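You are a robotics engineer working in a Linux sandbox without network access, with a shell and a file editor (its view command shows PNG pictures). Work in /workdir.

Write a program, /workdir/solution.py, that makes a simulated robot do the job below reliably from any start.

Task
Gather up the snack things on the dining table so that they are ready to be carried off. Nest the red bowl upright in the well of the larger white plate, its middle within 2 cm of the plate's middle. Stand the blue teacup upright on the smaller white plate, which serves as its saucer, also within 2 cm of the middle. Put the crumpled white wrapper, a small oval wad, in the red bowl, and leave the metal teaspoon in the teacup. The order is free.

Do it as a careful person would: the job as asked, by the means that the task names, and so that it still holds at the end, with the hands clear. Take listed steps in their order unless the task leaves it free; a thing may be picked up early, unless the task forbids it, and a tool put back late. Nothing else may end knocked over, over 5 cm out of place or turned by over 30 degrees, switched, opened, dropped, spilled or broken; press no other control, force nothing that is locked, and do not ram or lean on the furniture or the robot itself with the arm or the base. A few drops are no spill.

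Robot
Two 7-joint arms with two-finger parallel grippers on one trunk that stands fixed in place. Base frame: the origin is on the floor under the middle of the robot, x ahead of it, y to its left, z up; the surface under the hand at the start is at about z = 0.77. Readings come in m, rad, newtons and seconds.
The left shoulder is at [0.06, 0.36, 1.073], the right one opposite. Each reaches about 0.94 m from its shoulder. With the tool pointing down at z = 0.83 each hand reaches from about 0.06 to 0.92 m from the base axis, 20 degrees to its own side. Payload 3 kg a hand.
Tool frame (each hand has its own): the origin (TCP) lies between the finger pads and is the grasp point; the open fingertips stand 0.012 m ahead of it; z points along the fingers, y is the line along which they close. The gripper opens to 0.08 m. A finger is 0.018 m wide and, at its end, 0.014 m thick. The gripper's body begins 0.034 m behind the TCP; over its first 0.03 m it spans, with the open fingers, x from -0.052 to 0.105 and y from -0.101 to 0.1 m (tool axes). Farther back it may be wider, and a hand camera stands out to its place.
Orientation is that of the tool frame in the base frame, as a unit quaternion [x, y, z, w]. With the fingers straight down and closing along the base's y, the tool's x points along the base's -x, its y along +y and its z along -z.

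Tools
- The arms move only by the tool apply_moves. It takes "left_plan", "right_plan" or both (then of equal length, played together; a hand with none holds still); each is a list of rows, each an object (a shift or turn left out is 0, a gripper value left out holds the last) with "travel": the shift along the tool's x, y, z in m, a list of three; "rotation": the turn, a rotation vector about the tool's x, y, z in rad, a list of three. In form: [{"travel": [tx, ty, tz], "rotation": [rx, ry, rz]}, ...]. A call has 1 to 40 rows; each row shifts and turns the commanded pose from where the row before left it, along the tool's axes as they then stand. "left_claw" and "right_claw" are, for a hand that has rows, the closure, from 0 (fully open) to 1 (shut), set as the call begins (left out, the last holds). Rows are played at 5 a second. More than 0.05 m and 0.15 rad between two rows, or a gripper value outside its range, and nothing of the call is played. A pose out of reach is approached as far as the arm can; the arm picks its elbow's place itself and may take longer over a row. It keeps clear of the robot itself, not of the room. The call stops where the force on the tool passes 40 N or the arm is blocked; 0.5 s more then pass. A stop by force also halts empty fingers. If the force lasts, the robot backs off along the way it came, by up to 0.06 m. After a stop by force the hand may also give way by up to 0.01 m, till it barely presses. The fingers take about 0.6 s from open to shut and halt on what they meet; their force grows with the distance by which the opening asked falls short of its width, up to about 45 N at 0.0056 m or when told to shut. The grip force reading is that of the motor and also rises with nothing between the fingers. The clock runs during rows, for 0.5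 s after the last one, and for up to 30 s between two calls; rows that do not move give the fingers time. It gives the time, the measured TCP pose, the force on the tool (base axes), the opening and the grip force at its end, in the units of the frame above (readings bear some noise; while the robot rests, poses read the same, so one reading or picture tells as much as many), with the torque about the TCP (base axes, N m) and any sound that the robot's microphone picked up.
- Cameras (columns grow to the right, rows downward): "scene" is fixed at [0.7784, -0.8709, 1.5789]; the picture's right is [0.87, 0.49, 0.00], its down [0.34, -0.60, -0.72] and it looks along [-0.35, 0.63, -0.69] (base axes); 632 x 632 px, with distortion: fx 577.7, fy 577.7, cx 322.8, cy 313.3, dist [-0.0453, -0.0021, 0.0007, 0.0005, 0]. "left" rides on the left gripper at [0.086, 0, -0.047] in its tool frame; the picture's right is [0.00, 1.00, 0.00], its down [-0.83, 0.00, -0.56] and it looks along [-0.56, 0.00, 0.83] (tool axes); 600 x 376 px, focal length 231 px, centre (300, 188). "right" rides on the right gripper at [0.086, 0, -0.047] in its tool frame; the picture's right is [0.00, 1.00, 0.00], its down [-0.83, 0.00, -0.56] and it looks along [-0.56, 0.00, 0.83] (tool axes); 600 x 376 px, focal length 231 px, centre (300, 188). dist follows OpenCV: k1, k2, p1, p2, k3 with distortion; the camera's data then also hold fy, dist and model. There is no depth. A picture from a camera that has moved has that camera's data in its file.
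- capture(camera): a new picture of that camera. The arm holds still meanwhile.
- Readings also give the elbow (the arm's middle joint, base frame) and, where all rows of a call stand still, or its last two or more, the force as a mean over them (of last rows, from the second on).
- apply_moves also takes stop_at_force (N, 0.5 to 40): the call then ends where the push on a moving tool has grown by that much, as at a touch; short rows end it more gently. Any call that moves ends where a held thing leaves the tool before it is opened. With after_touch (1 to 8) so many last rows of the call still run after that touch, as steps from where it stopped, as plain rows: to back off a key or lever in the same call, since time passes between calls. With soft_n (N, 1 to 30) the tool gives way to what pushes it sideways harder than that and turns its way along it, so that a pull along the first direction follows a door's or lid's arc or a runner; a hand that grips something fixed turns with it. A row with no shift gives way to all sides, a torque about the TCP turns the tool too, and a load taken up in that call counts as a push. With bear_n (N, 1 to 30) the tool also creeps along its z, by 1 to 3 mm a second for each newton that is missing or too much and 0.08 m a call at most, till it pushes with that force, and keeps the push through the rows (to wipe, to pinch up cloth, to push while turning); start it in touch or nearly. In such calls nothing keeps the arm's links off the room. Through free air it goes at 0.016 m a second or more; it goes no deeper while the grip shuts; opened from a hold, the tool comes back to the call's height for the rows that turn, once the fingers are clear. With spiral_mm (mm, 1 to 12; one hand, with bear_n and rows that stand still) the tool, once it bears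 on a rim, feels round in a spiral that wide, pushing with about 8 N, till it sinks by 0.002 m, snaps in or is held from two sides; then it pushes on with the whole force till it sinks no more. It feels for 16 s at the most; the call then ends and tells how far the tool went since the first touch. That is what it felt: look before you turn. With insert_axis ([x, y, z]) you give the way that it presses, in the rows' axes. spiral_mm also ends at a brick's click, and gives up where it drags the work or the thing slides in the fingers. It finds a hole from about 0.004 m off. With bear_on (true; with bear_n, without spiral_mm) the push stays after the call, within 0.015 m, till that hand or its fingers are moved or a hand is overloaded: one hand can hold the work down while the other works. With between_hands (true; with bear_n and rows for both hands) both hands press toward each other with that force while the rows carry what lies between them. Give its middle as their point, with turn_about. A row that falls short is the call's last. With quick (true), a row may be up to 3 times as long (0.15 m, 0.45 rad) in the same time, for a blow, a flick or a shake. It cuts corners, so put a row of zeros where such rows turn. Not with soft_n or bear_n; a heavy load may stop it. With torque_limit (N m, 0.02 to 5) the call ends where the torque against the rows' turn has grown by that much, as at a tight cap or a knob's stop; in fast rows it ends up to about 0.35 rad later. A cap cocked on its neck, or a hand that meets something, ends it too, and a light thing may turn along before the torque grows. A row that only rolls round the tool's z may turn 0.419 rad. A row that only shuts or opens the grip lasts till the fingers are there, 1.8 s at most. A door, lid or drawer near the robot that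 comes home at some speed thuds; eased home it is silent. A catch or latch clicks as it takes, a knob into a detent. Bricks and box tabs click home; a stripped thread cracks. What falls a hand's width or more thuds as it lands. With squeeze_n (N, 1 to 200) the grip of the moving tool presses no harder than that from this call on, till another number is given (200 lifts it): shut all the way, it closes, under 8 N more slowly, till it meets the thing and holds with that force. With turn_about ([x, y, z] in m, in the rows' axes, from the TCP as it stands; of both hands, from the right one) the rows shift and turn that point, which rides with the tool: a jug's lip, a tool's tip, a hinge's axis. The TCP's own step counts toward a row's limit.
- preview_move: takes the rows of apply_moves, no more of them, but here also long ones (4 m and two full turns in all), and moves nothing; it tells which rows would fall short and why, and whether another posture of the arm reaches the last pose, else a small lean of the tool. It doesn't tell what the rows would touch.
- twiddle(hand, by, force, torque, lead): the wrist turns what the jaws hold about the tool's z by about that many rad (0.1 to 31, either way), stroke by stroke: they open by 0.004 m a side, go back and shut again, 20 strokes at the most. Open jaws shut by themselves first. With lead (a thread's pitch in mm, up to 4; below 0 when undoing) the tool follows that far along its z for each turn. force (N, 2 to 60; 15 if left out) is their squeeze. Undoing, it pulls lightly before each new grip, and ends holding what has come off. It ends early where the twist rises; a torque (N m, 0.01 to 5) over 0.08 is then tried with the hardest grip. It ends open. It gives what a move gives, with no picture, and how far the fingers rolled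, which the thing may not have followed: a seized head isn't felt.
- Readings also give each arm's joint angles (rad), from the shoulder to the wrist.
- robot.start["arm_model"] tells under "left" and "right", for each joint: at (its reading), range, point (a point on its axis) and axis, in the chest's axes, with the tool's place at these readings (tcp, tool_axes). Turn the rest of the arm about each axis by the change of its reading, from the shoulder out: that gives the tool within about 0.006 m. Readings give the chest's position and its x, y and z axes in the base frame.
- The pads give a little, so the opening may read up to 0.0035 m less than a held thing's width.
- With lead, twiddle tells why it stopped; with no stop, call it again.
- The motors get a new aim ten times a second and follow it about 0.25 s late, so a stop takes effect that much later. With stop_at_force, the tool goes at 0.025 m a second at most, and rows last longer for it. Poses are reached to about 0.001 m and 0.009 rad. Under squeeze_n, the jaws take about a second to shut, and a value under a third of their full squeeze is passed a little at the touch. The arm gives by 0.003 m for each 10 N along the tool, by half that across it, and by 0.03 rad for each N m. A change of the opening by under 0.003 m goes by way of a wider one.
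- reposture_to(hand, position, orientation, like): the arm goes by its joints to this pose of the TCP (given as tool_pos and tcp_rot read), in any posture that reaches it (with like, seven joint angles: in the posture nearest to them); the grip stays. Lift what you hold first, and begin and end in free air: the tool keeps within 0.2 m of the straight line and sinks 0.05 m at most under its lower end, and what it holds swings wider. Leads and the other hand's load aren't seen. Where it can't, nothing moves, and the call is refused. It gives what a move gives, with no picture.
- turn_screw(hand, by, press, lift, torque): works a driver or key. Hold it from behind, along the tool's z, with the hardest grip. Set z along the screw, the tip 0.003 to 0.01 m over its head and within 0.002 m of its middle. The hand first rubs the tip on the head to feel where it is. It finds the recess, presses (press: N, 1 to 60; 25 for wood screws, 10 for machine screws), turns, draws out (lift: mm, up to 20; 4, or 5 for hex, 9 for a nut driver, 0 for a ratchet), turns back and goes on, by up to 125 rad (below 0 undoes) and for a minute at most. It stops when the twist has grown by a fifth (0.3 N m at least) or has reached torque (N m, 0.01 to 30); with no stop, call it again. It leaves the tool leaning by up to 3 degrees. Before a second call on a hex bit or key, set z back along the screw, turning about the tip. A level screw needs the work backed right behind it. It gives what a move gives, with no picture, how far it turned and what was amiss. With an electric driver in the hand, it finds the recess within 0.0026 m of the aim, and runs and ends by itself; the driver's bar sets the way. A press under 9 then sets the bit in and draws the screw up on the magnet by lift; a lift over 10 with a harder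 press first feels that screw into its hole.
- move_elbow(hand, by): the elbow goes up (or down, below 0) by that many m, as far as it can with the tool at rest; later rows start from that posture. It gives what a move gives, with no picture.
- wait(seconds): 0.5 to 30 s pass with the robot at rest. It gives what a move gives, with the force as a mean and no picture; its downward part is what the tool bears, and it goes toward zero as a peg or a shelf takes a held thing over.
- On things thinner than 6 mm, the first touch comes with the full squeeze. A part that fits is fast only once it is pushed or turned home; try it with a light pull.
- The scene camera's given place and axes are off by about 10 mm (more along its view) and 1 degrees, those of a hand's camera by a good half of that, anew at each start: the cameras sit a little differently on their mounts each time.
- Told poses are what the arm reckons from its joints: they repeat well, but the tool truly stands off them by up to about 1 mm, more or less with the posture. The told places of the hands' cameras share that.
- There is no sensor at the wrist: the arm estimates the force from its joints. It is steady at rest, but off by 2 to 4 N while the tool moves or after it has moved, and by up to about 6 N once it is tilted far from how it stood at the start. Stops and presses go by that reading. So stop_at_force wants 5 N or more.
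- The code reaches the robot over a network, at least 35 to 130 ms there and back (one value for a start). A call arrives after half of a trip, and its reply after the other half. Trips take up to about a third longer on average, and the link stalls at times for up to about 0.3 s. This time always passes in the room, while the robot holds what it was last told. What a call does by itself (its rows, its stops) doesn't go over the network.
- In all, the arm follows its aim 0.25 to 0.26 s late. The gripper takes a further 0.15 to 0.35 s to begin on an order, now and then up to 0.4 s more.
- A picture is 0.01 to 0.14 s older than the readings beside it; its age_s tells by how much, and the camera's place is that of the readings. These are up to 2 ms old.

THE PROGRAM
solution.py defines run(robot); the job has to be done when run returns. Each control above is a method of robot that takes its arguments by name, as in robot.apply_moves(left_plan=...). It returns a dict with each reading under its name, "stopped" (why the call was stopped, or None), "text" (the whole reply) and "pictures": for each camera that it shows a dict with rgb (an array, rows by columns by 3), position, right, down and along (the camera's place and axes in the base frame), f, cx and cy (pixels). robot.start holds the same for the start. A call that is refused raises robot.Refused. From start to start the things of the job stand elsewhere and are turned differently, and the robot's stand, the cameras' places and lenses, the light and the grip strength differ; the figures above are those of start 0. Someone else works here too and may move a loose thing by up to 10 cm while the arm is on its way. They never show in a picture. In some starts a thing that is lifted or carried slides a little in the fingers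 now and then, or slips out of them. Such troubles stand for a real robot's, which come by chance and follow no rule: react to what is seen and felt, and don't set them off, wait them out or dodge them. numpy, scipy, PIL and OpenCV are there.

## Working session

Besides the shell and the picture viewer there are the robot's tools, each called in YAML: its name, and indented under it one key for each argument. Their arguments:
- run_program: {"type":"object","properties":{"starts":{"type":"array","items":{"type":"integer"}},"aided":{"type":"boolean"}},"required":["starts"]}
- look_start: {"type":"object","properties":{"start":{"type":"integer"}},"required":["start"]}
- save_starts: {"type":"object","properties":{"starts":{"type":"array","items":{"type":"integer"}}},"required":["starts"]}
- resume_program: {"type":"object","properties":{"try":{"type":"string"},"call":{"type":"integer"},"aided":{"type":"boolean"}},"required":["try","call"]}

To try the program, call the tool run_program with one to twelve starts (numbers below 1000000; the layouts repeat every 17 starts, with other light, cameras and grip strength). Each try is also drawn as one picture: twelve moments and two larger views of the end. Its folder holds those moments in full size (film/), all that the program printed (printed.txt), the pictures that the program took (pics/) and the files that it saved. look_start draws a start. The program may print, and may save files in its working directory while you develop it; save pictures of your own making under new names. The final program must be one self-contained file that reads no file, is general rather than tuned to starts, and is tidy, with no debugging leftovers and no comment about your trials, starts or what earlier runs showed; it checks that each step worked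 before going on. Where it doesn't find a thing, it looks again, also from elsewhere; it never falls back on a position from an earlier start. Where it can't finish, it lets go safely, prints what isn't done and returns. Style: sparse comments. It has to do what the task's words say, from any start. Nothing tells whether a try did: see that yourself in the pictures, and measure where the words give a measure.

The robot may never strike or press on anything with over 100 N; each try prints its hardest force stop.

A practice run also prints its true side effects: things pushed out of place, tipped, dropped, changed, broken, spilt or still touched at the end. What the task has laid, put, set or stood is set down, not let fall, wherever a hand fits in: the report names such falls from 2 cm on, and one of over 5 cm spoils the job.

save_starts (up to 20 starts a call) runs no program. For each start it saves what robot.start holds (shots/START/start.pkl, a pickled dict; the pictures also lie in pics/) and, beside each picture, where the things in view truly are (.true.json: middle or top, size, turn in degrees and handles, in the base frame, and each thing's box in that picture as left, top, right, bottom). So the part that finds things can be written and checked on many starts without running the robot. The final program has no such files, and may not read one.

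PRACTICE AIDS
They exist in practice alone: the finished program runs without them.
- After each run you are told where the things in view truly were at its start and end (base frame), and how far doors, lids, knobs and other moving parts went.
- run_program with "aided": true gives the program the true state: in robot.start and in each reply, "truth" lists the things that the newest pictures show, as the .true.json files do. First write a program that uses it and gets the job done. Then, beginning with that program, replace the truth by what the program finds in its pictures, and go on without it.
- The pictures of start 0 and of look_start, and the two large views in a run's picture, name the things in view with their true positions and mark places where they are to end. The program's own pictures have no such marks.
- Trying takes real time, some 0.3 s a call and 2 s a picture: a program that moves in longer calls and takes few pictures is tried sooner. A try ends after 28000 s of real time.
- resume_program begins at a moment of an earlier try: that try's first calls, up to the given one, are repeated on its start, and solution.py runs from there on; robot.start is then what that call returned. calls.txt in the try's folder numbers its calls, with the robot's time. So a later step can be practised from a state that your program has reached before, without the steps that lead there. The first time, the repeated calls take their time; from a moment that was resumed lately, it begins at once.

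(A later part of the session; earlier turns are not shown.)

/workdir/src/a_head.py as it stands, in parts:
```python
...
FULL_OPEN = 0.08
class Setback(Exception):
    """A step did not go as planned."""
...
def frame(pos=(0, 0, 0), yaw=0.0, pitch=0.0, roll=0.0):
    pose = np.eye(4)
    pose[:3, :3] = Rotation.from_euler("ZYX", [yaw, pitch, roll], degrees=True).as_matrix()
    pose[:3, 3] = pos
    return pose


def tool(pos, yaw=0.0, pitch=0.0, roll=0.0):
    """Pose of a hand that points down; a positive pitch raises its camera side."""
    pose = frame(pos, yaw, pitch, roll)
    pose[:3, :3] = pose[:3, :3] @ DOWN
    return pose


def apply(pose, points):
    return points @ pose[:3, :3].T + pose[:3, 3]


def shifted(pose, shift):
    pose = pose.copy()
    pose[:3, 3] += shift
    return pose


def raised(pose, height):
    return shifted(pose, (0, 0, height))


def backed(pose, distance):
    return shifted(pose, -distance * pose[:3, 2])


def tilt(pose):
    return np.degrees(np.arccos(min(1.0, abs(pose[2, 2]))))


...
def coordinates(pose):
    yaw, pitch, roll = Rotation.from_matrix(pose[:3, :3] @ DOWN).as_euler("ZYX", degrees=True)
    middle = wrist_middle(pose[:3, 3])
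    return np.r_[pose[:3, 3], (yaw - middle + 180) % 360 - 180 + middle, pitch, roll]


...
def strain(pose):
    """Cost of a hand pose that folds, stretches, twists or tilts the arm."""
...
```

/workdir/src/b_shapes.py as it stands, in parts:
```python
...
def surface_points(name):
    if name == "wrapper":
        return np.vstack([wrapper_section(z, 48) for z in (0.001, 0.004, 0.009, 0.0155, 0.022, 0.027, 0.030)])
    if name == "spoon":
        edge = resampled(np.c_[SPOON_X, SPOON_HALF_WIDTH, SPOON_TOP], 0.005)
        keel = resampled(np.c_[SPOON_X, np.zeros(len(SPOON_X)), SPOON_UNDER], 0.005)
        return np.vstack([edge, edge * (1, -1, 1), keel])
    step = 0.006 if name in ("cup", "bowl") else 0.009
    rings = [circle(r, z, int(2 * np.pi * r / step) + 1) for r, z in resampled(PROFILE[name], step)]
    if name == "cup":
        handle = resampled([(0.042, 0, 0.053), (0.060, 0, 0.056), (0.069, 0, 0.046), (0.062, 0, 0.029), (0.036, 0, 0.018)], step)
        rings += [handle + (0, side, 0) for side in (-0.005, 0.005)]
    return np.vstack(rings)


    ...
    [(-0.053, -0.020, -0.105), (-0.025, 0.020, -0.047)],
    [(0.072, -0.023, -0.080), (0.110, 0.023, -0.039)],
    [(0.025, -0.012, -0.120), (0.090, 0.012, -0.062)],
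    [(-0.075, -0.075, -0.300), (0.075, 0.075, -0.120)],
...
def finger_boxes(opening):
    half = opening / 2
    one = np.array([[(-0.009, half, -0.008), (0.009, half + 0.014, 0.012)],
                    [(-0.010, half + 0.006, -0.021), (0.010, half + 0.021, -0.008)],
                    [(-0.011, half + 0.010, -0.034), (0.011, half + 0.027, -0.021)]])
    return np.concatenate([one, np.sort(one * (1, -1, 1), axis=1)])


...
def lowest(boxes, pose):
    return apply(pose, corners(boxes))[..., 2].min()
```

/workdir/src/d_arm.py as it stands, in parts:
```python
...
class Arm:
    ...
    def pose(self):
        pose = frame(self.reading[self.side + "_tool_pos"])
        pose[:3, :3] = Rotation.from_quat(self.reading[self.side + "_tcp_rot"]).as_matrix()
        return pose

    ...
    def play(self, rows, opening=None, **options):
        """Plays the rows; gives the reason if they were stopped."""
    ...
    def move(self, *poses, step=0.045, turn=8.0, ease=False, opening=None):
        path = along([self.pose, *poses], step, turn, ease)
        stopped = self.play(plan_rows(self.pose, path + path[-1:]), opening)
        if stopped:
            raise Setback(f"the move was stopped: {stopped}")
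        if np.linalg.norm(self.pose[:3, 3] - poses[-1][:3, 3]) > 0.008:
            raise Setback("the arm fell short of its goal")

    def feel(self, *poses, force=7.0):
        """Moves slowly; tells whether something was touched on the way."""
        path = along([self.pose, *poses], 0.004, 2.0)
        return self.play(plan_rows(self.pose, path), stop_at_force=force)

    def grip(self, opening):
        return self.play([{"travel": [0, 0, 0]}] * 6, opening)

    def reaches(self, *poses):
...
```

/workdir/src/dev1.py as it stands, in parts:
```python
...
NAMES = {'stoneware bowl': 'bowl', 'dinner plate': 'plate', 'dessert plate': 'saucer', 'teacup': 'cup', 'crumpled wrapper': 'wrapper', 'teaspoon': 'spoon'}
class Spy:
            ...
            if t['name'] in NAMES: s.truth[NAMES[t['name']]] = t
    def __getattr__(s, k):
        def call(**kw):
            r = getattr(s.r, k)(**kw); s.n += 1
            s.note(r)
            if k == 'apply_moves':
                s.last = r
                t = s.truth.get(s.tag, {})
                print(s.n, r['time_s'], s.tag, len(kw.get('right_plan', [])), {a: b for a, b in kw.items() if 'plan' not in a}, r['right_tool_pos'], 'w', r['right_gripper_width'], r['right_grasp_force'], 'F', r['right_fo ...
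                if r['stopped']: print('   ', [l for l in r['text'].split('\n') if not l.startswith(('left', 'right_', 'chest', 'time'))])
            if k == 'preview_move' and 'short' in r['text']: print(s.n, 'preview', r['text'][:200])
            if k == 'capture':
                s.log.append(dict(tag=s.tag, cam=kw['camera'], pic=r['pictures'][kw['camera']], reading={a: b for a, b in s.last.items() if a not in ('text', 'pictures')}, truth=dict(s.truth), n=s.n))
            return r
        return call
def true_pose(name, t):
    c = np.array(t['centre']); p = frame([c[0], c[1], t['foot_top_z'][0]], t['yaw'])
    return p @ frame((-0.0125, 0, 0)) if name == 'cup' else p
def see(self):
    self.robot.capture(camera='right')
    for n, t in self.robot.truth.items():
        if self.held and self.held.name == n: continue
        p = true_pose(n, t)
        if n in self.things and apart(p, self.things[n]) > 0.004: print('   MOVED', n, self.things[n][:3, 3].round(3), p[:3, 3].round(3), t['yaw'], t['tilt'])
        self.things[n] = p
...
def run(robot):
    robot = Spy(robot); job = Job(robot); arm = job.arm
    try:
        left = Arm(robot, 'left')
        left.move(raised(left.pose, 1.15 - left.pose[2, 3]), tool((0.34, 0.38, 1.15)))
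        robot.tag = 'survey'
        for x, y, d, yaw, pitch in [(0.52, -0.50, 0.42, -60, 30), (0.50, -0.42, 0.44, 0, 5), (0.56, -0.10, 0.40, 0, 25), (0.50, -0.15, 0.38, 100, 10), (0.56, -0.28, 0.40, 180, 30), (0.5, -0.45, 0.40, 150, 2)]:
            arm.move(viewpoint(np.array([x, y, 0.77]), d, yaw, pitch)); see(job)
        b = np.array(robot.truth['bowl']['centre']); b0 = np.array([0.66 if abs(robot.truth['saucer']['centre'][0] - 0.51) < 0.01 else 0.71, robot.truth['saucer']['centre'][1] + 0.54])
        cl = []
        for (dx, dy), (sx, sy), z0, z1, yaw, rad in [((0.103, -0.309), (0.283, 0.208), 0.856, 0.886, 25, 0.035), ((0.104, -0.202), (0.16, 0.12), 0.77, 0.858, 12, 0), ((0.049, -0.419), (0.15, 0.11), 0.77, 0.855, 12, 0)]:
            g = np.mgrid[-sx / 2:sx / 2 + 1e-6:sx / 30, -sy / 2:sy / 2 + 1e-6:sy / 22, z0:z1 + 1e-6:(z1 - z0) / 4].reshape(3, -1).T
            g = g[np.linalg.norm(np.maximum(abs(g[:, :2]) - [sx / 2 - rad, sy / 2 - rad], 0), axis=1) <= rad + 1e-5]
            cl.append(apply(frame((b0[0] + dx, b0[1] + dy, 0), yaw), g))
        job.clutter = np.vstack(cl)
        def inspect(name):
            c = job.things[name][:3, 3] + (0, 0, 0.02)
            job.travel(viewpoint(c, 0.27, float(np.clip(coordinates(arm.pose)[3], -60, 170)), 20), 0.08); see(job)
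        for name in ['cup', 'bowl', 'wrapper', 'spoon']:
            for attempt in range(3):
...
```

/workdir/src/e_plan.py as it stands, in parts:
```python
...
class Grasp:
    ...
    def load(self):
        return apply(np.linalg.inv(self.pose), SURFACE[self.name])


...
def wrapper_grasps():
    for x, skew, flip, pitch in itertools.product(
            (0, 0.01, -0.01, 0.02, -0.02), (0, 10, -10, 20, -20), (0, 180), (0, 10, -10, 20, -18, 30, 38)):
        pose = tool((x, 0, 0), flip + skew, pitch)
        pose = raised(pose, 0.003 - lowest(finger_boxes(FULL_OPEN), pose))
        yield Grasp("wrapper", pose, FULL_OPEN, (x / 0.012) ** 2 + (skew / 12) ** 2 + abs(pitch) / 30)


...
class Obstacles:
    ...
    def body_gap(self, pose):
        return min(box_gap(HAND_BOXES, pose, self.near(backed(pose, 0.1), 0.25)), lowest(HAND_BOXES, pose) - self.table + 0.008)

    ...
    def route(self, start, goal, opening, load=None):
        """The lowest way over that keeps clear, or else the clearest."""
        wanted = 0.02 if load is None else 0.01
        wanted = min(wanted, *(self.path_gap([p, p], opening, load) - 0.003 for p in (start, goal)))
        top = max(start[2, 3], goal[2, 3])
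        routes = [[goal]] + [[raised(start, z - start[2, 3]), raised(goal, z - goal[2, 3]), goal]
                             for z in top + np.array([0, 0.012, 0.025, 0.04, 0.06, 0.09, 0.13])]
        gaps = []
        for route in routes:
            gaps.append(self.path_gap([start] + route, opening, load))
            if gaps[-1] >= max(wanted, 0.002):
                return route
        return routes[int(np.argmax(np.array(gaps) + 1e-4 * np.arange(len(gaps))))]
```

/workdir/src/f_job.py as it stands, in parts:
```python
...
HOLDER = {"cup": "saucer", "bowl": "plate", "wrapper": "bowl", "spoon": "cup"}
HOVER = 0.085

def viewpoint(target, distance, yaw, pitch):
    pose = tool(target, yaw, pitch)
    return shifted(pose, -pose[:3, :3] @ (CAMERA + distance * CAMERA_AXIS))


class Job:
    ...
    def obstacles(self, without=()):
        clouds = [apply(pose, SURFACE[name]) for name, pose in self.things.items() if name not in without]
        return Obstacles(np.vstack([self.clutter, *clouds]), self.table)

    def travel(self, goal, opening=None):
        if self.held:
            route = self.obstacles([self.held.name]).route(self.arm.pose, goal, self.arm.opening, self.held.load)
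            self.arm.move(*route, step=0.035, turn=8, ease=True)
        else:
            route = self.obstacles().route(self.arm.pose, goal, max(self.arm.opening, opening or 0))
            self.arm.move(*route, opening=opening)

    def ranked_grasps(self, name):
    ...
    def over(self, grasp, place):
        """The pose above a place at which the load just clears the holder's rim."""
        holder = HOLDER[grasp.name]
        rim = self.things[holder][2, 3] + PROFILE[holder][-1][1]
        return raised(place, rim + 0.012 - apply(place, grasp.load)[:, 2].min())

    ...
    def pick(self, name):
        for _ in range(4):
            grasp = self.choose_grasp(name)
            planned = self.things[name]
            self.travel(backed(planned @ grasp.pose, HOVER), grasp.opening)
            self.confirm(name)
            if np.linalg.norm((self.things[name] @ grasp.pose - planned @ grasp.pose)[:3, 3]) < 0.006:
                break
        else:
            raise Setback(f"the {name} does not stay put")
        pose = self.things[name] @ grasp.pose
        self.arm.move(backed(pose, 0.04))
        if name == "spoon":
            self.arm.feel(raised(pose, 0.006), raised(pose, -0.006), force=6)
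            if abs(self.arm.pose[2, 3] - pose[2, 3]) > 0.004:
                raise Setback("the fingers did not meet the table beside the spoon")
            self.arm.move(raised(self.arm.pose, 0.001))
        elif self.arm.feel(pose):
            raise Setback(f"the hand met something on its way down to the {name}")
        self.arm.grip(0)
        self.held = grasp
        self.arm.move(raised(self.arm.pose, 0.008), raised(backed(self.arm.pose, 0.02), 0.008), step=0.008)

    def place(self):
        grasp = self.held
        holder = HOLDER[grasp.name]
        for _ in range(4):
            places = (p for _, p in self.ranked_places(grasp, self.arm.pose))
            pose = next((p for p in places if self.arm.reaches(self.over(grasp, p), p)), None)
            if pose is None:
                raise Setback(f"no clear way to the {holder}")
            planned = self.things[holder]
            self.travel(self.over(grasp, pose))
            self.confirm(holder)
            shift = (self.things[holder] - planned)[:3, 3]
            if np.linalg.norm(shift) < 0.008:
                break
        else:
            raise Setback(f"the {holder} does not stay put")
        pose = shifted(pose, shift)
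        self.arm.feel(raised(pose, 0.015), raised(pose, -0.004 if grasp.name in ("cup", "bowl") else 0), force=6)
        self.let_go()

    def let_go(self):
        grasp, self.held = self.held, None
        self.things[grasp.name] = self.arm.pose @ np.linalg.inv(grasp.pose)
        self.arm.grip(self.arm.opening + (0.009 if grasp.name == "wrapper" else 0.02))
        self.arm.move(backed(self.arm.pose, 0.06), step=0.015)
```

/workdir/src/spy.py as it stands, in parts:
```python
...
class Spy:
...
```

```bash
cd /workdir/src; cat > t1.py <<'EOF'
def run(robot):
    robot = Spy(robot); robot.tag = 'wrapper'; arm = Arm(robot, 'right')
    import builtins
    out = builtins.print
    globals()['print'] = lambda *a, **k: None
    Z = [{"travel": [0, 0, 0]}] * 3
    arm.move(tool((0.48, -0.33, 0.93))); robot.capture(camera='right')
    def state():
        t = robot.truth['wrapper']
        return '%s t%d w%.1f f%.0f' % (np.round(1000 * apply(np.linalg.inv(arm.pose), np.array(t['centre']))).astype(int).tolist(), t['tilt'], arm.opening * 1000, arm.reading['right_grasp_force'])
    home = np.array([0.47, -0.33])
    trials = [(0.001, pitch, 0, 0, f, w) for rep in range(2) for pitch in (0, 18) for f, w in [(3, 0), (5, 0), (8, 0), (12, 0), (18, 0), (20, 0.052), (20, 0.047)]]
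    for gap, pitch, x, skew, f, w in trials:
        t = robot.truth['wrapper']
        W = frame((*t['centre'][:2], 0.77), t['yaw'])
        g = tool((x, 0, 0), skew, pitch); g = raised(g, gap - lowest(finger_boxes(0.08), g))
        p = W @ g; res = []
        try:
            arm.move(raised(arm.pose, 0.83 - arm.pose[2, 3]), raised(p, 0.04), opening=0.08)
            arm.move(p, step=0.012)
            arm.play(Z, w, squeeze_n=f); res.append(state())
            arm.move(raised(p, 0.025), step=0.008); res.append(state())
            q = frame((*home, 0.77), 0) @ g
            arm.move(shifted(q, (-0.06, 0.03, 0.06)), shifted(q, (0, -0.03, 0.03)), shifted(q, (-0.06, 0.03, 0.06)), raised(q, 0.025), step=0.025, ease=True)
            arm.play(Z * 5); res.append(state())
            arm.move(raised(q, 0.002), step=0.008)
        except Setback as e:
            res.append('LOST ' + str(e)[33:41]); res.append(state())
        arm.play(Z, 0.08)
        out(pitch, f, w, ' | '.join(res))
EOF
cat a_head.py b_shapes.py d_arm.py spy.py t1.py > ../solution.py
```

```text
(no output)
```

resume_program:
  try: "004_start0"
  call: 51
  aided: true

```text
start 0: the program ran to its end; ended at 579 s after 203 calls; force stops 1, the hardest at 40 N; side effects: none; picture: runs/008_start0/film.png
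truly, at the start (base frame, m): stoneware bowl middle [0.66, -0.05, 0.801], turned 0.0 degrees; dinner plate middle [0.411, -0.105, 0.782], turned -160.0 degrees; teacup middle [0.34, -0.488, 0.801], turned 90.0 degrees; dessert plate middle [0.51, -0.59, 0.78], turned 0.0 degrees; crumpled wrapper middle [0.538, -0.372, 0.785], turned -4.0 degrees; teaspoon middle [0.338, -0.356, 0.777], turned -47.0 degrees
truly, at the end (base frame, m): stoneware bowl middle [0.41, -0.1, 0.806], turned 4.0 degrees; dinner plate middle [0.411, -0.102, 0.782], turned -159.0 degrees; teacup middle [0.513, -0.577, 0.806], turned 92.0 degrees; dessert plate middle [0.51, -0.59, 0.78], turned 0.0 degrees; crumpled wrapper middle [0.47, -0.328, 0.783], turned -1.0 degrees; teaspoon middle [0.338, -0.356, 0.777], turned -47.0 degrees; card file box middle [0.709, -0.469, 0.812], turned 12.0 degrees; padded mailer middle [0.763, -0.359, 0.871], turned 25.0 degrees; holiday card box middle [0.764, -0.252, 0.814], turned 12.0 degrees
0 3 0 [1, 1, -2] t0 w55.7 f2 | [1, 1, -3] t0 w55.0 f2 | [1, 1, -3] t1 w55.0 f2
0 5 0 [0, 1, -4] t0 w54.1 f7 | [1, 1, -3] t1 w52.3 f3 | [1, 1, -3] t1 w52.3 f4
0 8 0 [1, 1, -3] t1 w52.6 f7 | [1, 1, -3] t1 w49.1 f6 | [1, 0, -3] t1 w49.1 f6
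0 12 0 [0, 1, -2] t1 w47.7 f8 | [0, 1, -2] t1 w47.5 f7 | [0, 1, -2] t0 w47.5 f8
0 18 0 [1, 1, -3] t1 w43.4 f15 | [1, 1, -3] t0 w43.4 f15 | [1, 1, -4] t0 w43.4 f14
0 20 0.052 [1, 1, -2] t0 w55.0 f1 | [1, 1, -3] t0 w52.2 f4 | [1, 1, -3] t0 w52.2 f4
0 20 0.047 [1, 1, -3] t0 w49.9 f8 | [1, 0, -3] t0 w47.7 f7 | [2, 0, -2] t4 w47.7 f7
18 3 0 [1, 0, 0] t0 w54.6 f2 | [1, 0, 0] t0 w54.6 f3 | [1, 0, -1] t0 w54.6 f2
18 5 0 [1, 0, -1] t0 w52.2 f10 | LOST row 5 (r | [-12, -6, 22] t0 w41.3 f0
18 8 0 [0, 1, -1] t0 w52.2 f3 | [0, 1, -1] t0 w49.4 f5 | LOST row 19 ( | [-2, 30, 62] t0 w41.3 f0
18 12 0 [1, 0, -1] t0 w47.0 f8 | [1, 0, -1] t1 w47.0 f8 | [1, 0, 0] t1 w47.0 f8
18 18 0 [1, 1, 0] t1 w44.5 f12 | [1, 0, 0] t2 w43.0 f14 | [-2, -6, 13] t47 w28.0 f15 | LOST  | [6, -2, -3] t59 w27.8 f19
18 20 0.052 LOST  | [-17, 3, 24] t0 w80.0 f0
18 20 0.047 [1, 0, 0] t0 w47.4 f7 | [1, 0, 0] t1 w47.4 f7 | [1, 0, 0] t0 w47.4 f8
0 3 0 [1, 1, -3] t1 w54.6 f10 | [1, 2, -3] t1 w52.6 f3 | LOST row 20 ( | [20, 14, 53] t0 w50.9 f0
0 5 0 [-1, 1, -1] t0 w52.2 f11 | [0, 1, -2] t0 w50.6 f5 | [0, 0, -1] t3 w50.6 f5
0 8 0 [1, 1, -2] t0 w51.2 f4 | [1, 1, -2] t0 w48.6 f7 | [0, 0, -2] t3 w48.6 f6
0 12 0 [-1, 1, -2] t0 w48.3 f13 | [0, 0, -3] t1 w47.0 f8 | [0, 1, -3] t0 w47.0 f8
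0 18 0 LOST row 5 (r | [0, 0, -2] t0 w80.0 f0
0 20 0.052 [2, 1, -2] t0 w51.8 f0 | [1, 1, -2] t0 w52.6 f3 | [1, 1, -3] t0 w52.6 f4
0 20 0.047 [1, 1, -2] t1 w47.7 f8 | [2, 1, -2] t1 w47.7 f8 | [1, 0, -1] t3 w47.5 f7
18 3 0 [0, 1, -1] t0 w54.9 f2 | [0, 0, -1] t0 w54.9 f2 | [-1, 0, -1] t0 w54.9 f2
18 5 0 [0, 0, 0] t0 w51.7 f9 | [1, 0, 1] t0 w50.4 f5 | [1, 1, 1] t0 w50.4 f4
18 8 0 [0, 1, 0] t0 w52.0 f7 | [0, 1, 0] t0 w48.6 f6 | [1, 0, -1] t0 w48.6 f6
18 12 0 [2, 0, -1] t0 w46.9 f10 | [1, 0, 0] t0 w46.6 f8 | [0, -1, 1] t5 w45.1 f10
18 18 0 [0, 1, -1] t1 w49.8 f8 | [1, 1, -1] t1 w43.0 f14 | LOST row 20 ( | [-13, -12, 53] t164 w25.9 f0
18 20 0.052 [0, -2, 2] t171 w51.8 f0 | LOST row 5 (r | [-10, 3, 25] t160 w57.8 f0
18 20 0.047 [0, -2, 2] t170 w48.2 f8 | [0, -1, 2] t170 w48.2 f8 | [0, -2, 2] t170 w48.2 f8
```

```bash
cd /workdir/src; python3 - <<'EOF'
import re
s=open('e_plan.py').read()
s=s.replace("(0, 0.01, -0.01, 0.02, -0.02), (0, 10, -10, 20, -20), (0, 180), (0, 10, -10, 20, -18, 30, 38)):","(0, 0.01, -0.01, 0.02, -0.02, 0.03, -0.03), (0, 10, -10, 20, -20), (0, 180), (0, 10, -10, 20, -18, 30, 38)):")
s=s.replace("pose = raised(pose, 0.003 - lowest(finger_boxes(FULL_OPEN), pose))","pose = raised(pose, -lowest(finger_boxes(FULL_OPEN), pose))")
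s=s.replace("(skew / 12) ** 2 + abs(pitch) / 30)","(skew / 12) ** 2 + abs(pitch) / 20)")
s=s.replace("wanted = 0.02 if load is None else 0.01","wanted = 0.02")
open('e_plan.py','w').write(s)
s=open('d_arm.py').read()
s=s.replace('''    def grip(self, opening):
        return self.play([{"travel": [0, 0, 0]}] * 6, opening)
''','''    def grip(self, opening, squeeze=200):
        return self.play([{"travel": [0, 0, 0]}] * 3, opening, squeeze_n=squeeze)
''')
open('d_arm.py','w').write(s)
s=open('f_job.py').read()
s=s.replace("rim + 0.012 - apply","rim + (0.02 if grasp.name in VESSELS else 0.035) - apply").replace("HOVER = 0.085","VESSELS = (\"cup\", \"bowl\")\nHOVER = 0.085")
a=s.index('        if name == "spoon":\n            self.arm.feel'); b=s.index('        self.held = grasp')
s=s[:a]+'''        if name in VESSELS:
            if self.arm.feel(pose):
                raise Setback(f"the hand met something on its way down to the {name}")
        else:
            self.arm.feel(raised(pose, 0.006), raised(pose, -0.006), force=6)
            if abs(self.arm.pose[2, 3] - pose[2, 3]) > 0.004:
                raise Setback(f"the fingers did not meet the table beside the {name}")
            self.arm.move(raised(self.arm.pose, 0.0008))
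        if name == "wrapper":
            self.arm.grip(0.03, squeeze=3)
            self.arm.grip(self.arm.opening - 0.007, squeeze=14)
        else:
            self.arm.grip(0)
'''+s[b:]
s=s.replace('''            if np.linalg.norm(shift) < 0.008:
                break
''','''            if np.linalg.norm(shift) < 0.008:
                break
            self.arm.move(raised(self.arm.pose, 0.04), ease=True)
''')
s=s.replace("self.arm.grip(self.arm.opening + (0.009 if grasp.name == \"wrapper\" else 0.02))","self.arm.grip(0.067 if grasp.name == \"wrapper\" else self.arm.opening + 0.02)")
open('f_job.py','w').write(s)
s=open('dev1.py').read()
s=s.replace('''            job.travel(viewpoint(c, 0.27, float(np.clip(coordinates(arm.pose)[3], -60, 170)), 20), 0.08); see(job)
''','''            now = coordinates(arm.pose)[3]
            vs = [viewpoint(c, 0.27, y, p) for y in range(-90, 200, 30) for p in (10, 22, 32)]
            vs.sort(key=lambda v: strain(v) + abs(coordinates(v)[3] - now) / 100 + (32 - tilt(v)) / 30)
            job.travel(next(v for v in vs if arm.reaches(v)), 0.08); see(job)
''')
s=s.replace('''                    see(job)
                    if job.held and arm.opening > 0.001: job.let_go()
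                    job.held = None
                    arm.move(backed(arm.pose, 0.05), raised(backed(arm.pose, 0.05), 0.08)); see(job)
''','''                    see(job); robot.capture(camera='scene')
                    if 'no clear' in str(e) and not job.held: break
                    if job.held and 'left the tool' not in str(e): return
                    job.held = None
                    arm.grip(arm.opening + 0.02)
                    arm.move(backed(arm.pose, 0.05), raised(backed(arm.pose, 0.05), 0.08)); see(job)
                    if robot.truth[name]['tilt'] > 10 and name in VESSELS: return
''')
s=s.replace("t.get('centre'), t.get('yaw'), t.get('tilt'), r['stopped'] or ''","t.get('centre'), t.get('yaw'), t.get('tilt'), s.rel(r, t), (r['stopped'] or '')[:85]")
s=s.replace('''                if r['stopped']: print('   ', [l for l in r['text'].split('\\n') if not l.startswith(('left', 'right_', 'chest', 'time'))])\n''','')
s=s.replace("    def __getattr__(s, k):","""    def rel(s, r, t):
        if not t: return ''
        d = Rotation.from_quat(r['right_tcp_rot']).inv().apply(np.array(t['centre']) - r['right_tool_pos'])
        return 'rel%s' % np.round(d * 1000).astype(int).tolist() if np.linalg.norm(d) < 0.08 else ''
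    def __getattr__(s, k):""")
s=s.replace("{a: b for a, b in kw.items() if 'plan' not in a}","' '.join('%s=%.2f' % (a[-5:], b) for a, b in kw.items() if 'plan' not in a)")
open('dev1.py','w').write(s)
EOF
cat a_head.py b_shapes.py d_arm.py e_plan.py f_job.py dev1.py > ../solution.py; cd ..; cat > offplan.py <<'EOF'
import solution as S, numpy as np, json, pickle, time, sys
def truth(i):
    T={}
    for c in ['scene','right','left']:
        for t in json.load(open(f'shots/{i}/pics/000_{c}.true.json'))['things']:
            if t['name'] in S.NAMES: T[S.NAMES[t['name']]]=t
    return T
def clutter(T):
    b0 = np.array([0.66 if abs(T['saucer']['centre'][0] - 0.51) < 0.01 else 0.71, T['saucer']['centre'][1] + 0.54]); cl=[]
    for (dx, dy), (sx, sy), z0, z1, yaw, rad in [((0.103, -0.309), (0.283, 0.208), 0.856, 0.886, 25, 0.035), ((0.104, -0.202), (0.16, 0.12), 0.77, 0.858, 12, 0), ((0.049, -0.419), (0.15, 0.11), 0.77, 0.855, 12, 0)]:
        g = np.mgrid[-sx / 2:sx / 2 + 1e-6:sx / 30, -sy / 2:sy / 2 + 1e-6:sy / 22, z0:z1 + 1e-6:(z1 - z0) / 4].reshape(3, -1).T
        g = g[np.linalg.norm(np.maximum(abs(g[:, :2]) - [sx / 2 - rad, sy / 2 - rad], 0), axis=1) <= rad + 1e-5]
        cl.append(S.apply(S.frame((b0[0] + dx, b0[1] + dy, 0), yaw), g))
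    return np.vstack(cl)
if __name__=='__main__':
  for i in range(17):
    class R: start=pickle.load(open(f'shots/{i}/start.pkl','rb'))
    j=S.Job(R); T=truth(i); j.things={n:S.true_pose(n,t) for n,t in T.items()}; j.clutter=clutter(T)
    j.things['cup']=S.raised(j.things['saucer'],0.006); j.things['bowl']=S.raised(j.things['plate'],0.006)
    for n in ['wrapper','spoon']:
        t=time.time(); r=j.ranked_grasps(n); o=j.obstacles([n])
        print(i,n,len(r),'%.1fs'%(time.time()-t),[(round(c,1),S.coordinates(g.pose)[[0,3,4]].round(2).tolist(),round(min(o.body_gap(S.backed(j.things[n]@g.pose,d)) for d in (0,.025,.055,.085))*1000)) for c,g in r[:3]])
EOF
python3 offplan.py | sed 's/np.float64//g'
```

```text
0 wrapper 19 0.2s [((0.6), [0.0, 0.0, -10.0], 26), ((1.1), [0.0, 0.0, -18.0], 25), ((1.1), [0.0, 0.0, 0.0], 15)]
0 spoon 15 0.0s [((1.2), [-0.03, 0.0, 20.0], 40), ((1.6), [-0.03, 0.0, 20.0], 40), ((1.8), [-0.04, 0.0, 20.0], 40)]
1 wrapper 32 0.2s [((0.4), [0.0, 180.0, 0.0], 22), ((0.9), [0.01, 180.0, 0.0], 22), ((1.0), [0.0, 190.0, 0.0], 22)]
1 spoon 16 0.0s [((0.8), [-0.03, 0.0, 0.0], 26), ((0.8), [-0.03, 0.0, -10.0], 31), ((1.0), [-0.03, 0.0, 10.0], 22)]
2 wrapper 17 1.4s [((3.8), [-0.01, -10.0, -10.0], 12), ((4.0), [0.0, -20.0, -10.0], 18), ((5.1), [0.0, -10.0, -10.0], 4)]
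2 spoon 16 0.0s [((0.3), [-0.03, 180.0, 5.0], 21), ((0.6), [-0.04, 180.0, 5.0], 21), ((0.7), [-0.03, 180.0, 15.0], 19)]
3 wrapper 2 3.2s [((11.3), [0.03, 170.0, -18.0], 6), ((13.8), [0.03, 160.0, -18.0], 6)]
3 spoon 19 0.1s [((0.0), [-0.03, 180.0, 5.0], 40), ((0.1), [-0.03, 180.0, 15.0], 40), ((0.3), [-0.04, 180.0, 5.0], 40)]
4 wrapper 16 0.2s [((0.2), [0.0, 0.0, 0.0], 22), ((0.6), [0.0, 0.0, -10.0], 36), ((0.7), [-0.01, 0.0, 0.0], 30)]
4 spoon 18 0.0s [((0.7), [-0.03, 0.0, 0.0], 22), ((0.9), [-0.03, 0.0, 10.0], 20), ((1.1), [-0.03, 0.0, 0.0], 22)]
5 wrapper 19 2.7s [((5.7), [-0.02, 0.0, -18.0], 11), ((5.8), [-0.01, 0.0, -18.0], 3), ((5.9), [-0.02, 10.0, -18.0], 14)]
5 spoon 18 0.0s [((0.2), [-0.03, 180.0, 5.0], 40), ((0.3), [-0.03, 180.0, 15.0], 40), ((0.4), [-0.04, 180.0, 5.0], 40)]
6 wrapper 28 0.3s [((0.8), [0.0, 10.0, 0.0], 29), ((0.9), [0.0, 0.0, 0.0], 18), ((1.0), [-0.01, 0.0, 0.0], 28)]
6 spoon 0 0.1s []
7 wrapper 22 0.4s [((0.7), [0.0, 0.0, -10.0], 24), ((1.3), [-0.01, 0.0, -10.0], 29), ((1.4), [0.0, 0.0, -18.0], 21)]
7 spoon 23 0.1s [((0.3), [-0.03, 180.0, 5.0], 22), ((0.6), [-0.04, 180.0, 5.0], 22), ((0.7), [-0.03, 180.0, 15.0], 19)]
8 wrapper 23 0.5s [((1.2), [0.0, 180.0, -18.0], 23), ((1.3), [0.01, 180.0, -10.0], 26), ((1.6), [0.0, 180.0, -10.0], 16)]
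8 spoon 13 0.0s [((0.8), [-0.03, 0.0, 20.0], 40), ((1.2), [-0.03, 0.0, 20.0], 40), ((1.3), [-0.04, 0.0, 20.0], 40)]
9 wrapper 31 0.2s [((0.5), [0.0, 0.0, 0.0], 27), ((0.8), [0.01, 0.0, 0.0], 26), ((0.9), [0.0, -10.0, 0.0], 29)]
9 spoon 27 0.1s [((0.7), [-0.03, 180.0, 5.0], 22), ((0.8), [-0.03, 0.0, 0.0], 22), ((1.0), [-0.04, 180.0, 5.0], 22)]
10 wrapper 23 0.1s [((0.2), [0.0, 0.0, 0.0], 34), ((0.8), [0.0, 0.0, 10.0], 32), ((0.8), [0.0, 0.0, -10.0], 37)]
10 spoon 28 0.1s [((1.4), [-0.03, 0.0, -10.0], 18), ((1.5), [-0.04, 0.0, -10.0], 20), ((1.6), [-0.03, 0.0, 0.0], 16)]
11 wrapper 17 0.1s [((0.1), [0.0, 0.0, 0.0], 40), ((0.7), [0.0, 0.0, 10.0], 40), ((0.7), [0.0, 0.0, -10.0], 33)]
11 spoon 28 0.1s [((1.6), [-0.03, 0.0, -10.0], 17), ((1.6), [-0.03, 0.0, 0.0], 16), ((1.6), [-0.04, 0.0, -10.0], 18)]
12 wrapper 15 0.2s [((0.6), [0.0, 0.0, -10.0], 25), ((0.7), [0.0, 0.0, 0.0], 18), ((0.8), [-0.01, 0.0, 0.0], 24)]
12 spoon 27 0.1s [((0.7), [-0.03, 180.0, 5.0], 21), ((0.8), [-0.03, 0.0, 0.0], 22), ((1.0), [-0.04, 180.0, 5.0], 21)]
13 wrapper 17 0.2s [((0.3), [0.0, 180.0, 0.0], 22), ((0.6), [0.0, 180.0, -10.0], 28), ((0.7), [0.0, 170.0, 0.0], 28)]
13 spoon 14 0.0s [((0.5), [-0.03, 0.0, 0.0], 40), ((0.6), [-0.03, 0.0, 10.0], 40), ((0.7), [-0.03, 0.0, 20.0], 35)]
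14 wrapper 15 0.1s [((0.1), [0.0, 180.0, 0.0], 34), ((0.6), [0.0, 180.0, 10.0], 32), ((0.6), [0.0, 180.0, -10.0], 33)]
14 spoon 14 0.0s [((1.4), [-0.03, 0.0, 10.0], 20), ((1.4), [-0.03, 0.0, 20.0], 17), ((1.7), [-0.04, 0.0, 20.0], 17)]
15 wrapper 21 0.1s [((0.7), [0.0, 180.0, 0.0], 18), ((1.0), [0.0, 180.0, 10.0], 20), ((1.1), [0.0, 190.0, 0.0], 20)]
15 spoon 18 0.1s [((2.0), [-0.03, 180.0, 5.0], 11), ((2.4), [-0.03, 0.0, 0.0], 19), ((2.4), [-0.03, 0.0, 10.0], 20)]
16 wrapper 23 0.2s [((1.4), [0.0, -10.0, -10.0], 28), ((1.4), [-0.01, 0.0, 0.0], 19), ((1.5), [0.0, -10.0, 0.0], 18)]
16 spoon 12 0.0s [((0.2), [-0.03, 180.0, 5.0], 34), ((0.4), [-0.03, 180.0, 15.0], 24), ((0.5), [-0.04, 180.0, 5.0], 32)]
```

```bash
cd /workdir/src; python3 - <<'EOF'
s=open('b_shapes.py').read()
s=s.replace("    [(0.072, -0.023, -0.080), (0.110, 0.023, -0.039)],\n","    [(0.074, -0.023, -0.080), (0.102, 0.023, -0.040)],\n    [(0.100, -0.023, -0.076), (0.112, 0.023, -0.048)],\n")
open('b_shapes.py','w').write(s)
s=open('e_plan.py').read()
s=s.replace("(0, 10, -10, 20, -18, 30, 38)","(0, 10, -10, 20, -17, -23, 30, 40)")
open('e_plan.py','w').write(s)
EOF
cat a_head.py b_shapes.py d_arm.py e_plan.py f_job.py dev1.py > ../solution.py
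```

```text
(no output)
```

run_program:
  starts: [1,2,4,5,6,7,8,9,10,11,14,15]
  aided: true

```text
start 1: the program ran to its end; ended at 147 s after 111 calls; force stops 0; side effects: none; picture: runs/009_start1/film.png
truly, at the start (base frame, m): stoneware bowl middle [0.71, 0.0, 0.801], turned 0.0 degrees; dinner plate middle [0.48, -0.07, 0.782], turned 0.0 degrees; teacup middle [0.37, -0.438, 0.801], turned 90.0 degrees; dessert plate middle [0.56, -0.54, 0.78], turned 0.0 degrees; crumpled wrapper middle [0.464, -0.263, 0.785], turned -170.0 degrees; teaspoon middle [0.38, -0.29, 0.777], turned 90.0 degrees; glasses case middle [0.35, -0.812, 0.839], turned 19.0 degrees
truly, at the end (base frame, m): stoneware bowl middle [0.478, -0.066, 0.806], turned 4.0 degrees; dinner plate middle [0.48, -0.07, 0.782], turned 0.0 degrees; teacup middle [0.562, -0.526, 0.806], turned 92.0 degrees; dessert plate middle [0.56, -0.54, 0.78], turned 0.0 degrees; crumpled wrapper middle [0.48, -0.068, 0.811], turned -178.0 degrees; teaspoon middle [0.562, -0.573, 0.831], turned 90.0 degrees; padded mailer middle [0.813, -0.309, 0.871], turned 25.0 degrees; card file box middle [0.759, -0.419, 0.812], turned 12.0 degrees
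 wrapper 5  [0.4784, -0.0654, 0.8811] w 0.0671 0.1 F [-0.3, 0.3, -0.1] [0.48, -0.068, 0.811] -178.0 41 rel[-1, -3, 70]  
87 114.1 wrapper 7 _claw=0.00 [0.5158, -0.0653, 1.0127] w 0.0801 0.1 F [-1.7, 0.8, -1.0] [0.48, -0.068, 0.811] -178.0 41   
RESULT wrapper {'name': 'crumpled wrapper', 'centre': [0.48, -0.068, 0.811], 'size': [0.105, 0.062, 0.031], 'yaw': -178.0, 'tilt': 41, 'foot_top_z': [0.776, 0.845]} 0.0028
90 116.5 spoon 7 _claw=0.00 [0.4163, -0.2895, 0.9755] w 0.0801 0.1 F [-1.8, 0.7, 0.4] [0.38, -0.29, 0.777] 90.0 0   
93 120.9 spoon 17 _claw=0.62 [0.38, -0.3327, 0.867] w 0.0299 0.0 F [-1.5, 0.4, 0.4] [0.38, -0.29, 0.777] 90.0 0   
95 122.0 spoon 2  [0.3793, -0.3246, 0.823] w 0.0299 0.1 F [-1.7, 0.7, -0.1] [0.38, -0.29, 0.777] 90.0 0 rel[-26, -1, 51]  
96 125.2 spoon 13 force=6.00 [0.3804, -0.3179, 0.7835] w 0.0299 0.1 F [-1.7, 0.0, 1.4] [0.38, -0.29, 0.777] 90.0 0 rel[-26, 0, 11] stopped in row 13 (right hand): the force on the tool changed by as much as was asked 
97 126.2 spoon 2  [0.3805, -0.3178, 0.7848] w 0.0299 0.1 F [-1.3, 1.1, -0.1] [0.38, -0.29, 0.777] 90.0 0 rel[-26, 0, 13]  
98 127.8 spoon 3 eze_n=200.00 _claw=1.00 [0.3804, -0.3177, 0.7848] w 0.0065 43.3 F [-1.5, 1.1, 0.0] [0.38, -0.29, 0.777] 90.0 0 rel[-26, 0, 13]  
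99 129.6 spoon 6  [0.3802, -0.3211, 0.8118] w 0.0065 43.2 F [-1.0, 1.2, 0.1] [0.38, -0.293, 0.804] 90.0 0 rel[-26, 0, 13]  
   grasp [ -0.028   0.      0.013   0.    -10.      0.   ] [  0.38   -0.321   0.812  90.178 -10.066  -0.178]
102 133.6 spoon 16  [0.5623, -0.5913, 0.9364] w 0.0065 42.8 F [-2.4, 0.3, -0.8] [0.562, -0.575, 0.913] 89.0 40 rel[-26, 0, 12]  
104 138.3 spoon 20 force=6.00 [0.5625, -0.5912, 0.8583] w 0.0065 43.0 F [-1.5, 0.5, 1.0] [0.562, -0.575, 0.835] 90.0 40 rel[-26, 0, 12]  
105 139.9 spoon 3 eze_n=200.00 _claw=0.67 [0.5625, -0.5911, 0.8583] w 0.0265 0.0 F [-1.1, 0.8, 1.0] [0.562, -0.573, 0.831] 90.0 45 rel[-29, 0, 14]  
106 141.7 spoon 6  [0.5617, -0.56, 0.9102] w 0.0265 0.1 F [-2.1, 0.7, 0.7] [0.562, -0.573, 0.831] 90.0 45   
108 143.2 spoon 4 _claw=0.00 [0.5625, -0.5415, 1.0346] w 0.0798 0.2 F [-2.1, 0.2, -0.6] [0.562, -0.573, 0.831] 90.0 45   
   MOVED spoon [ 0.562 -0.578  0.83 ] [ 0.562 -0.573  0.776] 90.0 45
RESULT spoon {'name': 'teaspoon', 'centre': [0.562, -0.573, 0.831], 'size': [0.14, 0.029, 0.014], 'yaw': 90.0, 'tilt': 45, 'foot_top_z': [0.776, 0.886], 'handles': [[0.562, -0.587, 0.844]]} 0.0345
110 146.5 end 13  [0.4727, -0.3008, 1.1056] w 0.0798 0.1 F [-1.8, 0.3, -0.6] None None None

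start 2: the program ran to its end; ended at 134 s after 98 calls; force stops 0; side effects: crumpled wrapper was let fall 3 cm into its place; picture: runs/009_start2/film.png
truly, at the start (base frame, m): stoneware bowl middle [0.71, 0.0, 0.801], turned 0.0 degrees; dinner plate middle [0.436, -0.084, 0.782], turned 169.0 degrees; teacup middle [0.401, -0.421, 0.801], turned 90.0 degrees; dessert plate middle [0.56, -0.54, 0.78], turned 0.0 degrees; crumpled wrapper middle [0.605, -0.361, 0.785], turned 51.0 degrees; teaspoon middle [0.393, -0.303, 0.777], turned -164.0 degrees; holiday card box middle [0.814, -0.202, 0.814], turned 12.0 degrees; padded mailer middle [0.813, -0.309, 0.871], turned 25.0 degrees; glasses case middle [0.35, -0.812, 0.839], turned 19.0 degrees; stapled statement middle [0.974, 0.066, 0.777], turned 89.0 degrees; stapled statement middle [0.986, 0.073, 0.783], turned 101.0 degrees; small envelope middle [0.997, 0.037, 0.786], turned 10.0 degrees; catalog middle [0.989, 0.068, 0.78], turned 71.0 degrees
truly, at the end (base frame, m): stoneware bowl middle [0.431, -0.079, 0.806], turned 8.0 degrees; dinner plate middle [0.436, -0.084, 0.782], turned 169.0 degrees; teacup middle [0.561, -0.525, 0.806], turned 90.0 degrees; dessert plate middle [0.56, -0.54, 0.78], turned 0.0 degrees; crumpled wrapper middle [0.439, -0.075, 0.813], turned 33.0 degrees; teaspoon middle [0.594, -0.528, 0.831], turned -166.0 degrees; padded mailer middle [0.813, -0.309, 0.871], turned 25.0 degrees; card file box middle [0.759, -0.419, 0.812], turned 12.0 degrees
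3.0 37 rel[-7, -3, 70]  
74 104.7 wrapper 8 _claw=0.00 [0.4626, -0.06, 1.0142] w 0.0801 0.0 F [1.0, 0.4, -0.2] [0.439, -0.075, 0.813] 33.0 37   
   MOVED wrapper [ 0.431 -0.078  0.809] [ 0.439 -0.075  0.764] 33.0 37
RESULT wrapper {'name': 'crumpled wrapper', 'centre': [0.439, -0.075, 0.813], 'size': [0.105, 0.062, 0.031], 'yaw': 33.0, 'tilt': 37, 'foot_top_z': [0.764, 0.861]} 0.0089
77 106.8 spoon 7 _claw=0.00 [0.4255, -0.2842, 0.9744] w 0.0801 0.1 F [0.7, -0.1, 0.0] [0.393, -0.303, 0.777] -164.0 0   
80 108.8 spoon 5 _claw=0.62 [0.4401, -0.289, 0.8661] w 0.0306 0.0 F [0.2, -0.1, -0.7] [0.393, -0.303, 0.777] -164.0 0   
82 109.8 spoon 2  [0.4295, -0.2925, 0.8222] w 0.0306 0.1 F [0.7, -0.2, -0.2] [0.393, -0.303, 0.777] -164.0 0 rel[25, 0, 53]  
83 112.9 spoon 13 force=6.00 [0.4197, -0.296, 0.7847] w 0.0306 0.0 F [1.0, -0.1, 0.5] [0.393, -0.303, 0.777] -164.0 0 rel[25, 0, 15] stopped in row 13 (right hand): the force on the tool changed by as much as was asked 
84 113.8 spoon 2  [0.4197, -0.2959, 0.7858] w 0.0306 0.1 F [1.4, -1.0, -0.9] [0.393, -0.303, 0.777] -164.0 0 rel[24, 0, 16]  
85 115.4 spoon 3 eze_n=200.00 _claw=1.00 [0.4198, -0.2959, 0.7857] w 0.0066 24.1 F [1.1, -0.9, -0.8] [0.393, -0.303, 0.777] -164.0 0 rel[25, 0, 16]  
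86 117.1 spoon 6  [0.4246, -0.2946, 0.8126] w 0.0066 23.6 F [3.3, 0.1, -2.7] [0.398, -0.301, 0.804] -164.0 0 rel[24, 1, 15]  
   grasp [-2.7e-02  0.0e+00  1.4e-02  1.8e+02  1.5e+01  0.0e+00] [ 0.425 -0.295  0.813 15.667 14.956  0.086]
89 120.8 spoon 15  [0.6109, -0.5235, 0.9376] w 0.0066 24.6 F [1.2, 1.0, -1.9] [0.596, -0.527, 0.913] -165.0 40 rel[24, 1, 16]  
91 125.6 spoon 21 force=6.00 [0.6107, -0.5238, 0.8588] w 0.0066 24.0 F [-1.6, 1.3, -1.7] [0.596, -0.527, 0.834] -165.0 40 rel[24, 1, 16]  
92 127.2 spoon 3 eze_n=200.00 _claw=0.67 [0.6107, -0.5238, 0.8589] w 0.0266 0.2 F [-1.3, 0.9, -0.4] [0.594, -0.528, 0.831] -166.0 45 rel[27, 0, 18]  
93 128.9 spoon 6  [0.5866, -0.5302, 0.9137] w 0.0266 0.0 F [0.8, 1.3, -2.9] [0.594, -0.528, 0.831] -166.0 45   
95 131.6 spoon 10 _claw=0.00 [0.6312, -0.5082, 1.0352] w 0.0801 0.0 F [2.2, -0.4, -2.0] [0.594, -0.528, 0.831] -166.0 45   
   MOVED spoon [ 0.599 -0.527  0.831] [ 0.594 -0.528  0.775] -166.0 45
RESULT spoon {'name': 'teaspoon', 'centre': [0.594, -0.528, 0.831], 'size': [0.14, 0.029, 0.014], 'yaw': -166.0, 'tilt': 45, 'foot_top_z': [0.775, 0.886], 'handles': [[0.607, -0.525, 0.844]]} 0.0343
97 133.9 end 8  [0.4727, -0.301, 1.1052] w 0.0801 0.1 F [0.6, 1.0, -1.5] None None None

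start 4: the program crashed; ended at 3 s after 1 calls; force stops 0; side effects: none; picture: runs/009_start4/film.png
truly, at the start (base frame, m): stoneware bowl middle [0.66, -0.05, 0.801], turned 0.0 degrees; dinner plate middle [0.412, -0.078, 0.782], turned 170.0 degrees; teacup middle [0.34, -0.488, 0.801], turned 90.0 degrees; dessert plate middle [0.51, -0.59, 0.78], turned 0.0 degrees; crumpled wrapper middle [0.517, -0.348, 0.785], turned -2.0 degrees; teaspoon middle [0.398, -0.286, 0.777], turned 2.0 degrees
truly, at the end (base frame, m): stoneware bowl middle [0.66, -0.05, 0.801], turned 0.0 degrees; dinner plate middle [0.412, -0.078, 0.782], turned 170.0 degrees; teacup middle [0.34, -0.488, 0.801], turned 90.0 degrees; dessert plate middle [0.51, -0.59, 0.78], turned 0.0 degrees; crumpled wrapper middle [0.517, -0.348, 0.785], turned -2.0 degrees; teaspoon middle [0.398, -0.286, 0.777], turned 2.0 degrees
1 2.7  0  [0.3385, -0.4554, 1.1012] w 0.08 0.2 F [1.0, 0.7, -1.1] None None None  stopped in row 7 (left hand): the arm was blocked (forearm on something outside); the 
Traceback (most recent call last):
  File "solution.py", line 554, in run
    left.move(raised(left.pose, 1.15 - left.pose[2, 3]), tool((0.34, 0.38, 1.15)))
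    ~~~~~~~~~^^^^^^^^^^^^^^^^^^^^^^^^^^^^^^^^^^^^^^^^^^^^^^^^^^^^^^^^^^^^^^^^^^^^^
  File "solution.py", line 239, in move
    raise Setback(f"the move was stopped: {stopped}")
<run_path>.Setback: the move was stopped: stopped in row 7 (left hand): the arm was blocked (forearm on something outside); the commanded pose is now the measured one

start 5: the program ran to its end; ended at 158 s after 117 calls; force stops 0; side effects: none; picture: runs/009_start5/film.png
truly, at the start (base frame, m): stoneware bowl middle [0.71, 0.0, 0.801], turned 0.0 degrees; dinner plate middle [0.486, 0.001, 0.782], turned -176.0 degrees; teacup middle [0.399, -0.417, 0.801], turned 90.0 degrees; dessert plate middle [0.56, -0.54, 0.78], turned 0.0 degrees; crumpled wrapper middle [0.63, -0.284, 0.785], turned -28.0 degrees; teaspoon middle [0.426, -0.277, 0.777], turned 118.0 degrees; card file box middle [0.759, -0.419, 0.812], turned 12.0 degrees; padded mailer middle [0.813, -0.309, 0.871], turned 25.0 degrees
truly, at the end (base frame, m): stoneware bowl middle [0.488, 0.003, 0.806], turned 1.0 degrees; dinner plate middle [0.486, 0.001, 0.782], turned -176.0 degrees; teacup middle [0.56, -0.526, 0.806], turned 97.0 degrees; dessert plate middle [0.56, -0.54, 0.78], turned 0.0 degrees; crumpled wrapper middle [0.483, 0.006, 0.817], turned -31.0 degrees; teaspoon middle [0.578, -0.567, 0.83], turned 120.0 degrees; padded mailer middle [0.813, -0.309, 0.871], turned 25.0 degrees; card file box middle [0.759, -0.419, 0.812], turned 12.0 degrees
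ld thing left the tool; the commanded pose is now the measured one
92 127.0 spoon 3 eze_n=200.00 _claw=0.75 [0.512, -0.4399, 0.8729] w 0.0201 0.1 F [-0.1, 0.2, 0.9] [0.45, -0.325, 0.777] 118.0 0   
93 128.7 spoon 5  [0.5146, -0.4451, 1.0023] w 0.0201 0.1 F [0.4, 0.3, 1.0] [0.45, -0.325, 0.777] 118.0 0   
   MOVED spoon [ 0.426 -0.277  0.77 ] [ 0.45  -0.325  0.77 ] 118.0 0
96 130.4 spoon 5 _claw=0.00 [0.4684, -0.3572, 0.9747] w 0.0794 0.1 F [-0.4, 0.4, 0.9] [0.45, -0.325, 0.777] 118.0 0   
99 132.9 spoon 4 _claw=0.62 [0.4807, -0.3815, 0.8614] w 0.0296 0.2 F [0.6, 0.4, 0.0] [0.45, -0.325, 0.777] 118.0 0   
101 134.0 spoon 2  [0.4709, -0.3647, 0.8203] w 0.0296 0.0 F [-0.7, -1.0, 1.0] [0.45, -0.325, 0.777] 118.0 0 rel[22, 0, 58]  
102 137.1 spoon 13 force=6.00 [0.4638, -0.3499, 0.7846] w 0.0296 0.1 F [-0.4, 0.6, 1.8] [0.45, -0.325, 0.777] 118.0 0 rel[23, -1, 19] stopped in row 13 (right hand): the force on the tool changed by as much as was asked 
103 138.1 spoon 2  [0.4635, -0.3499, 0.7852] w 0.0296 0.0 F [-1.4, -0.1, 0.3] [0.45, -0.325, 0.777] 118.0 0 rel[22, 0, 19]  
104 139.9 spoon 3 eze_n=200.00 _claw=1.00 [0.4635, -0.3499, 0.7851] w 0.0065 38.3 F [-1.3, 0.3, 0.8] [0.45, -0.325, 0.777] 118.0 2 rel[22, 0, 19]  
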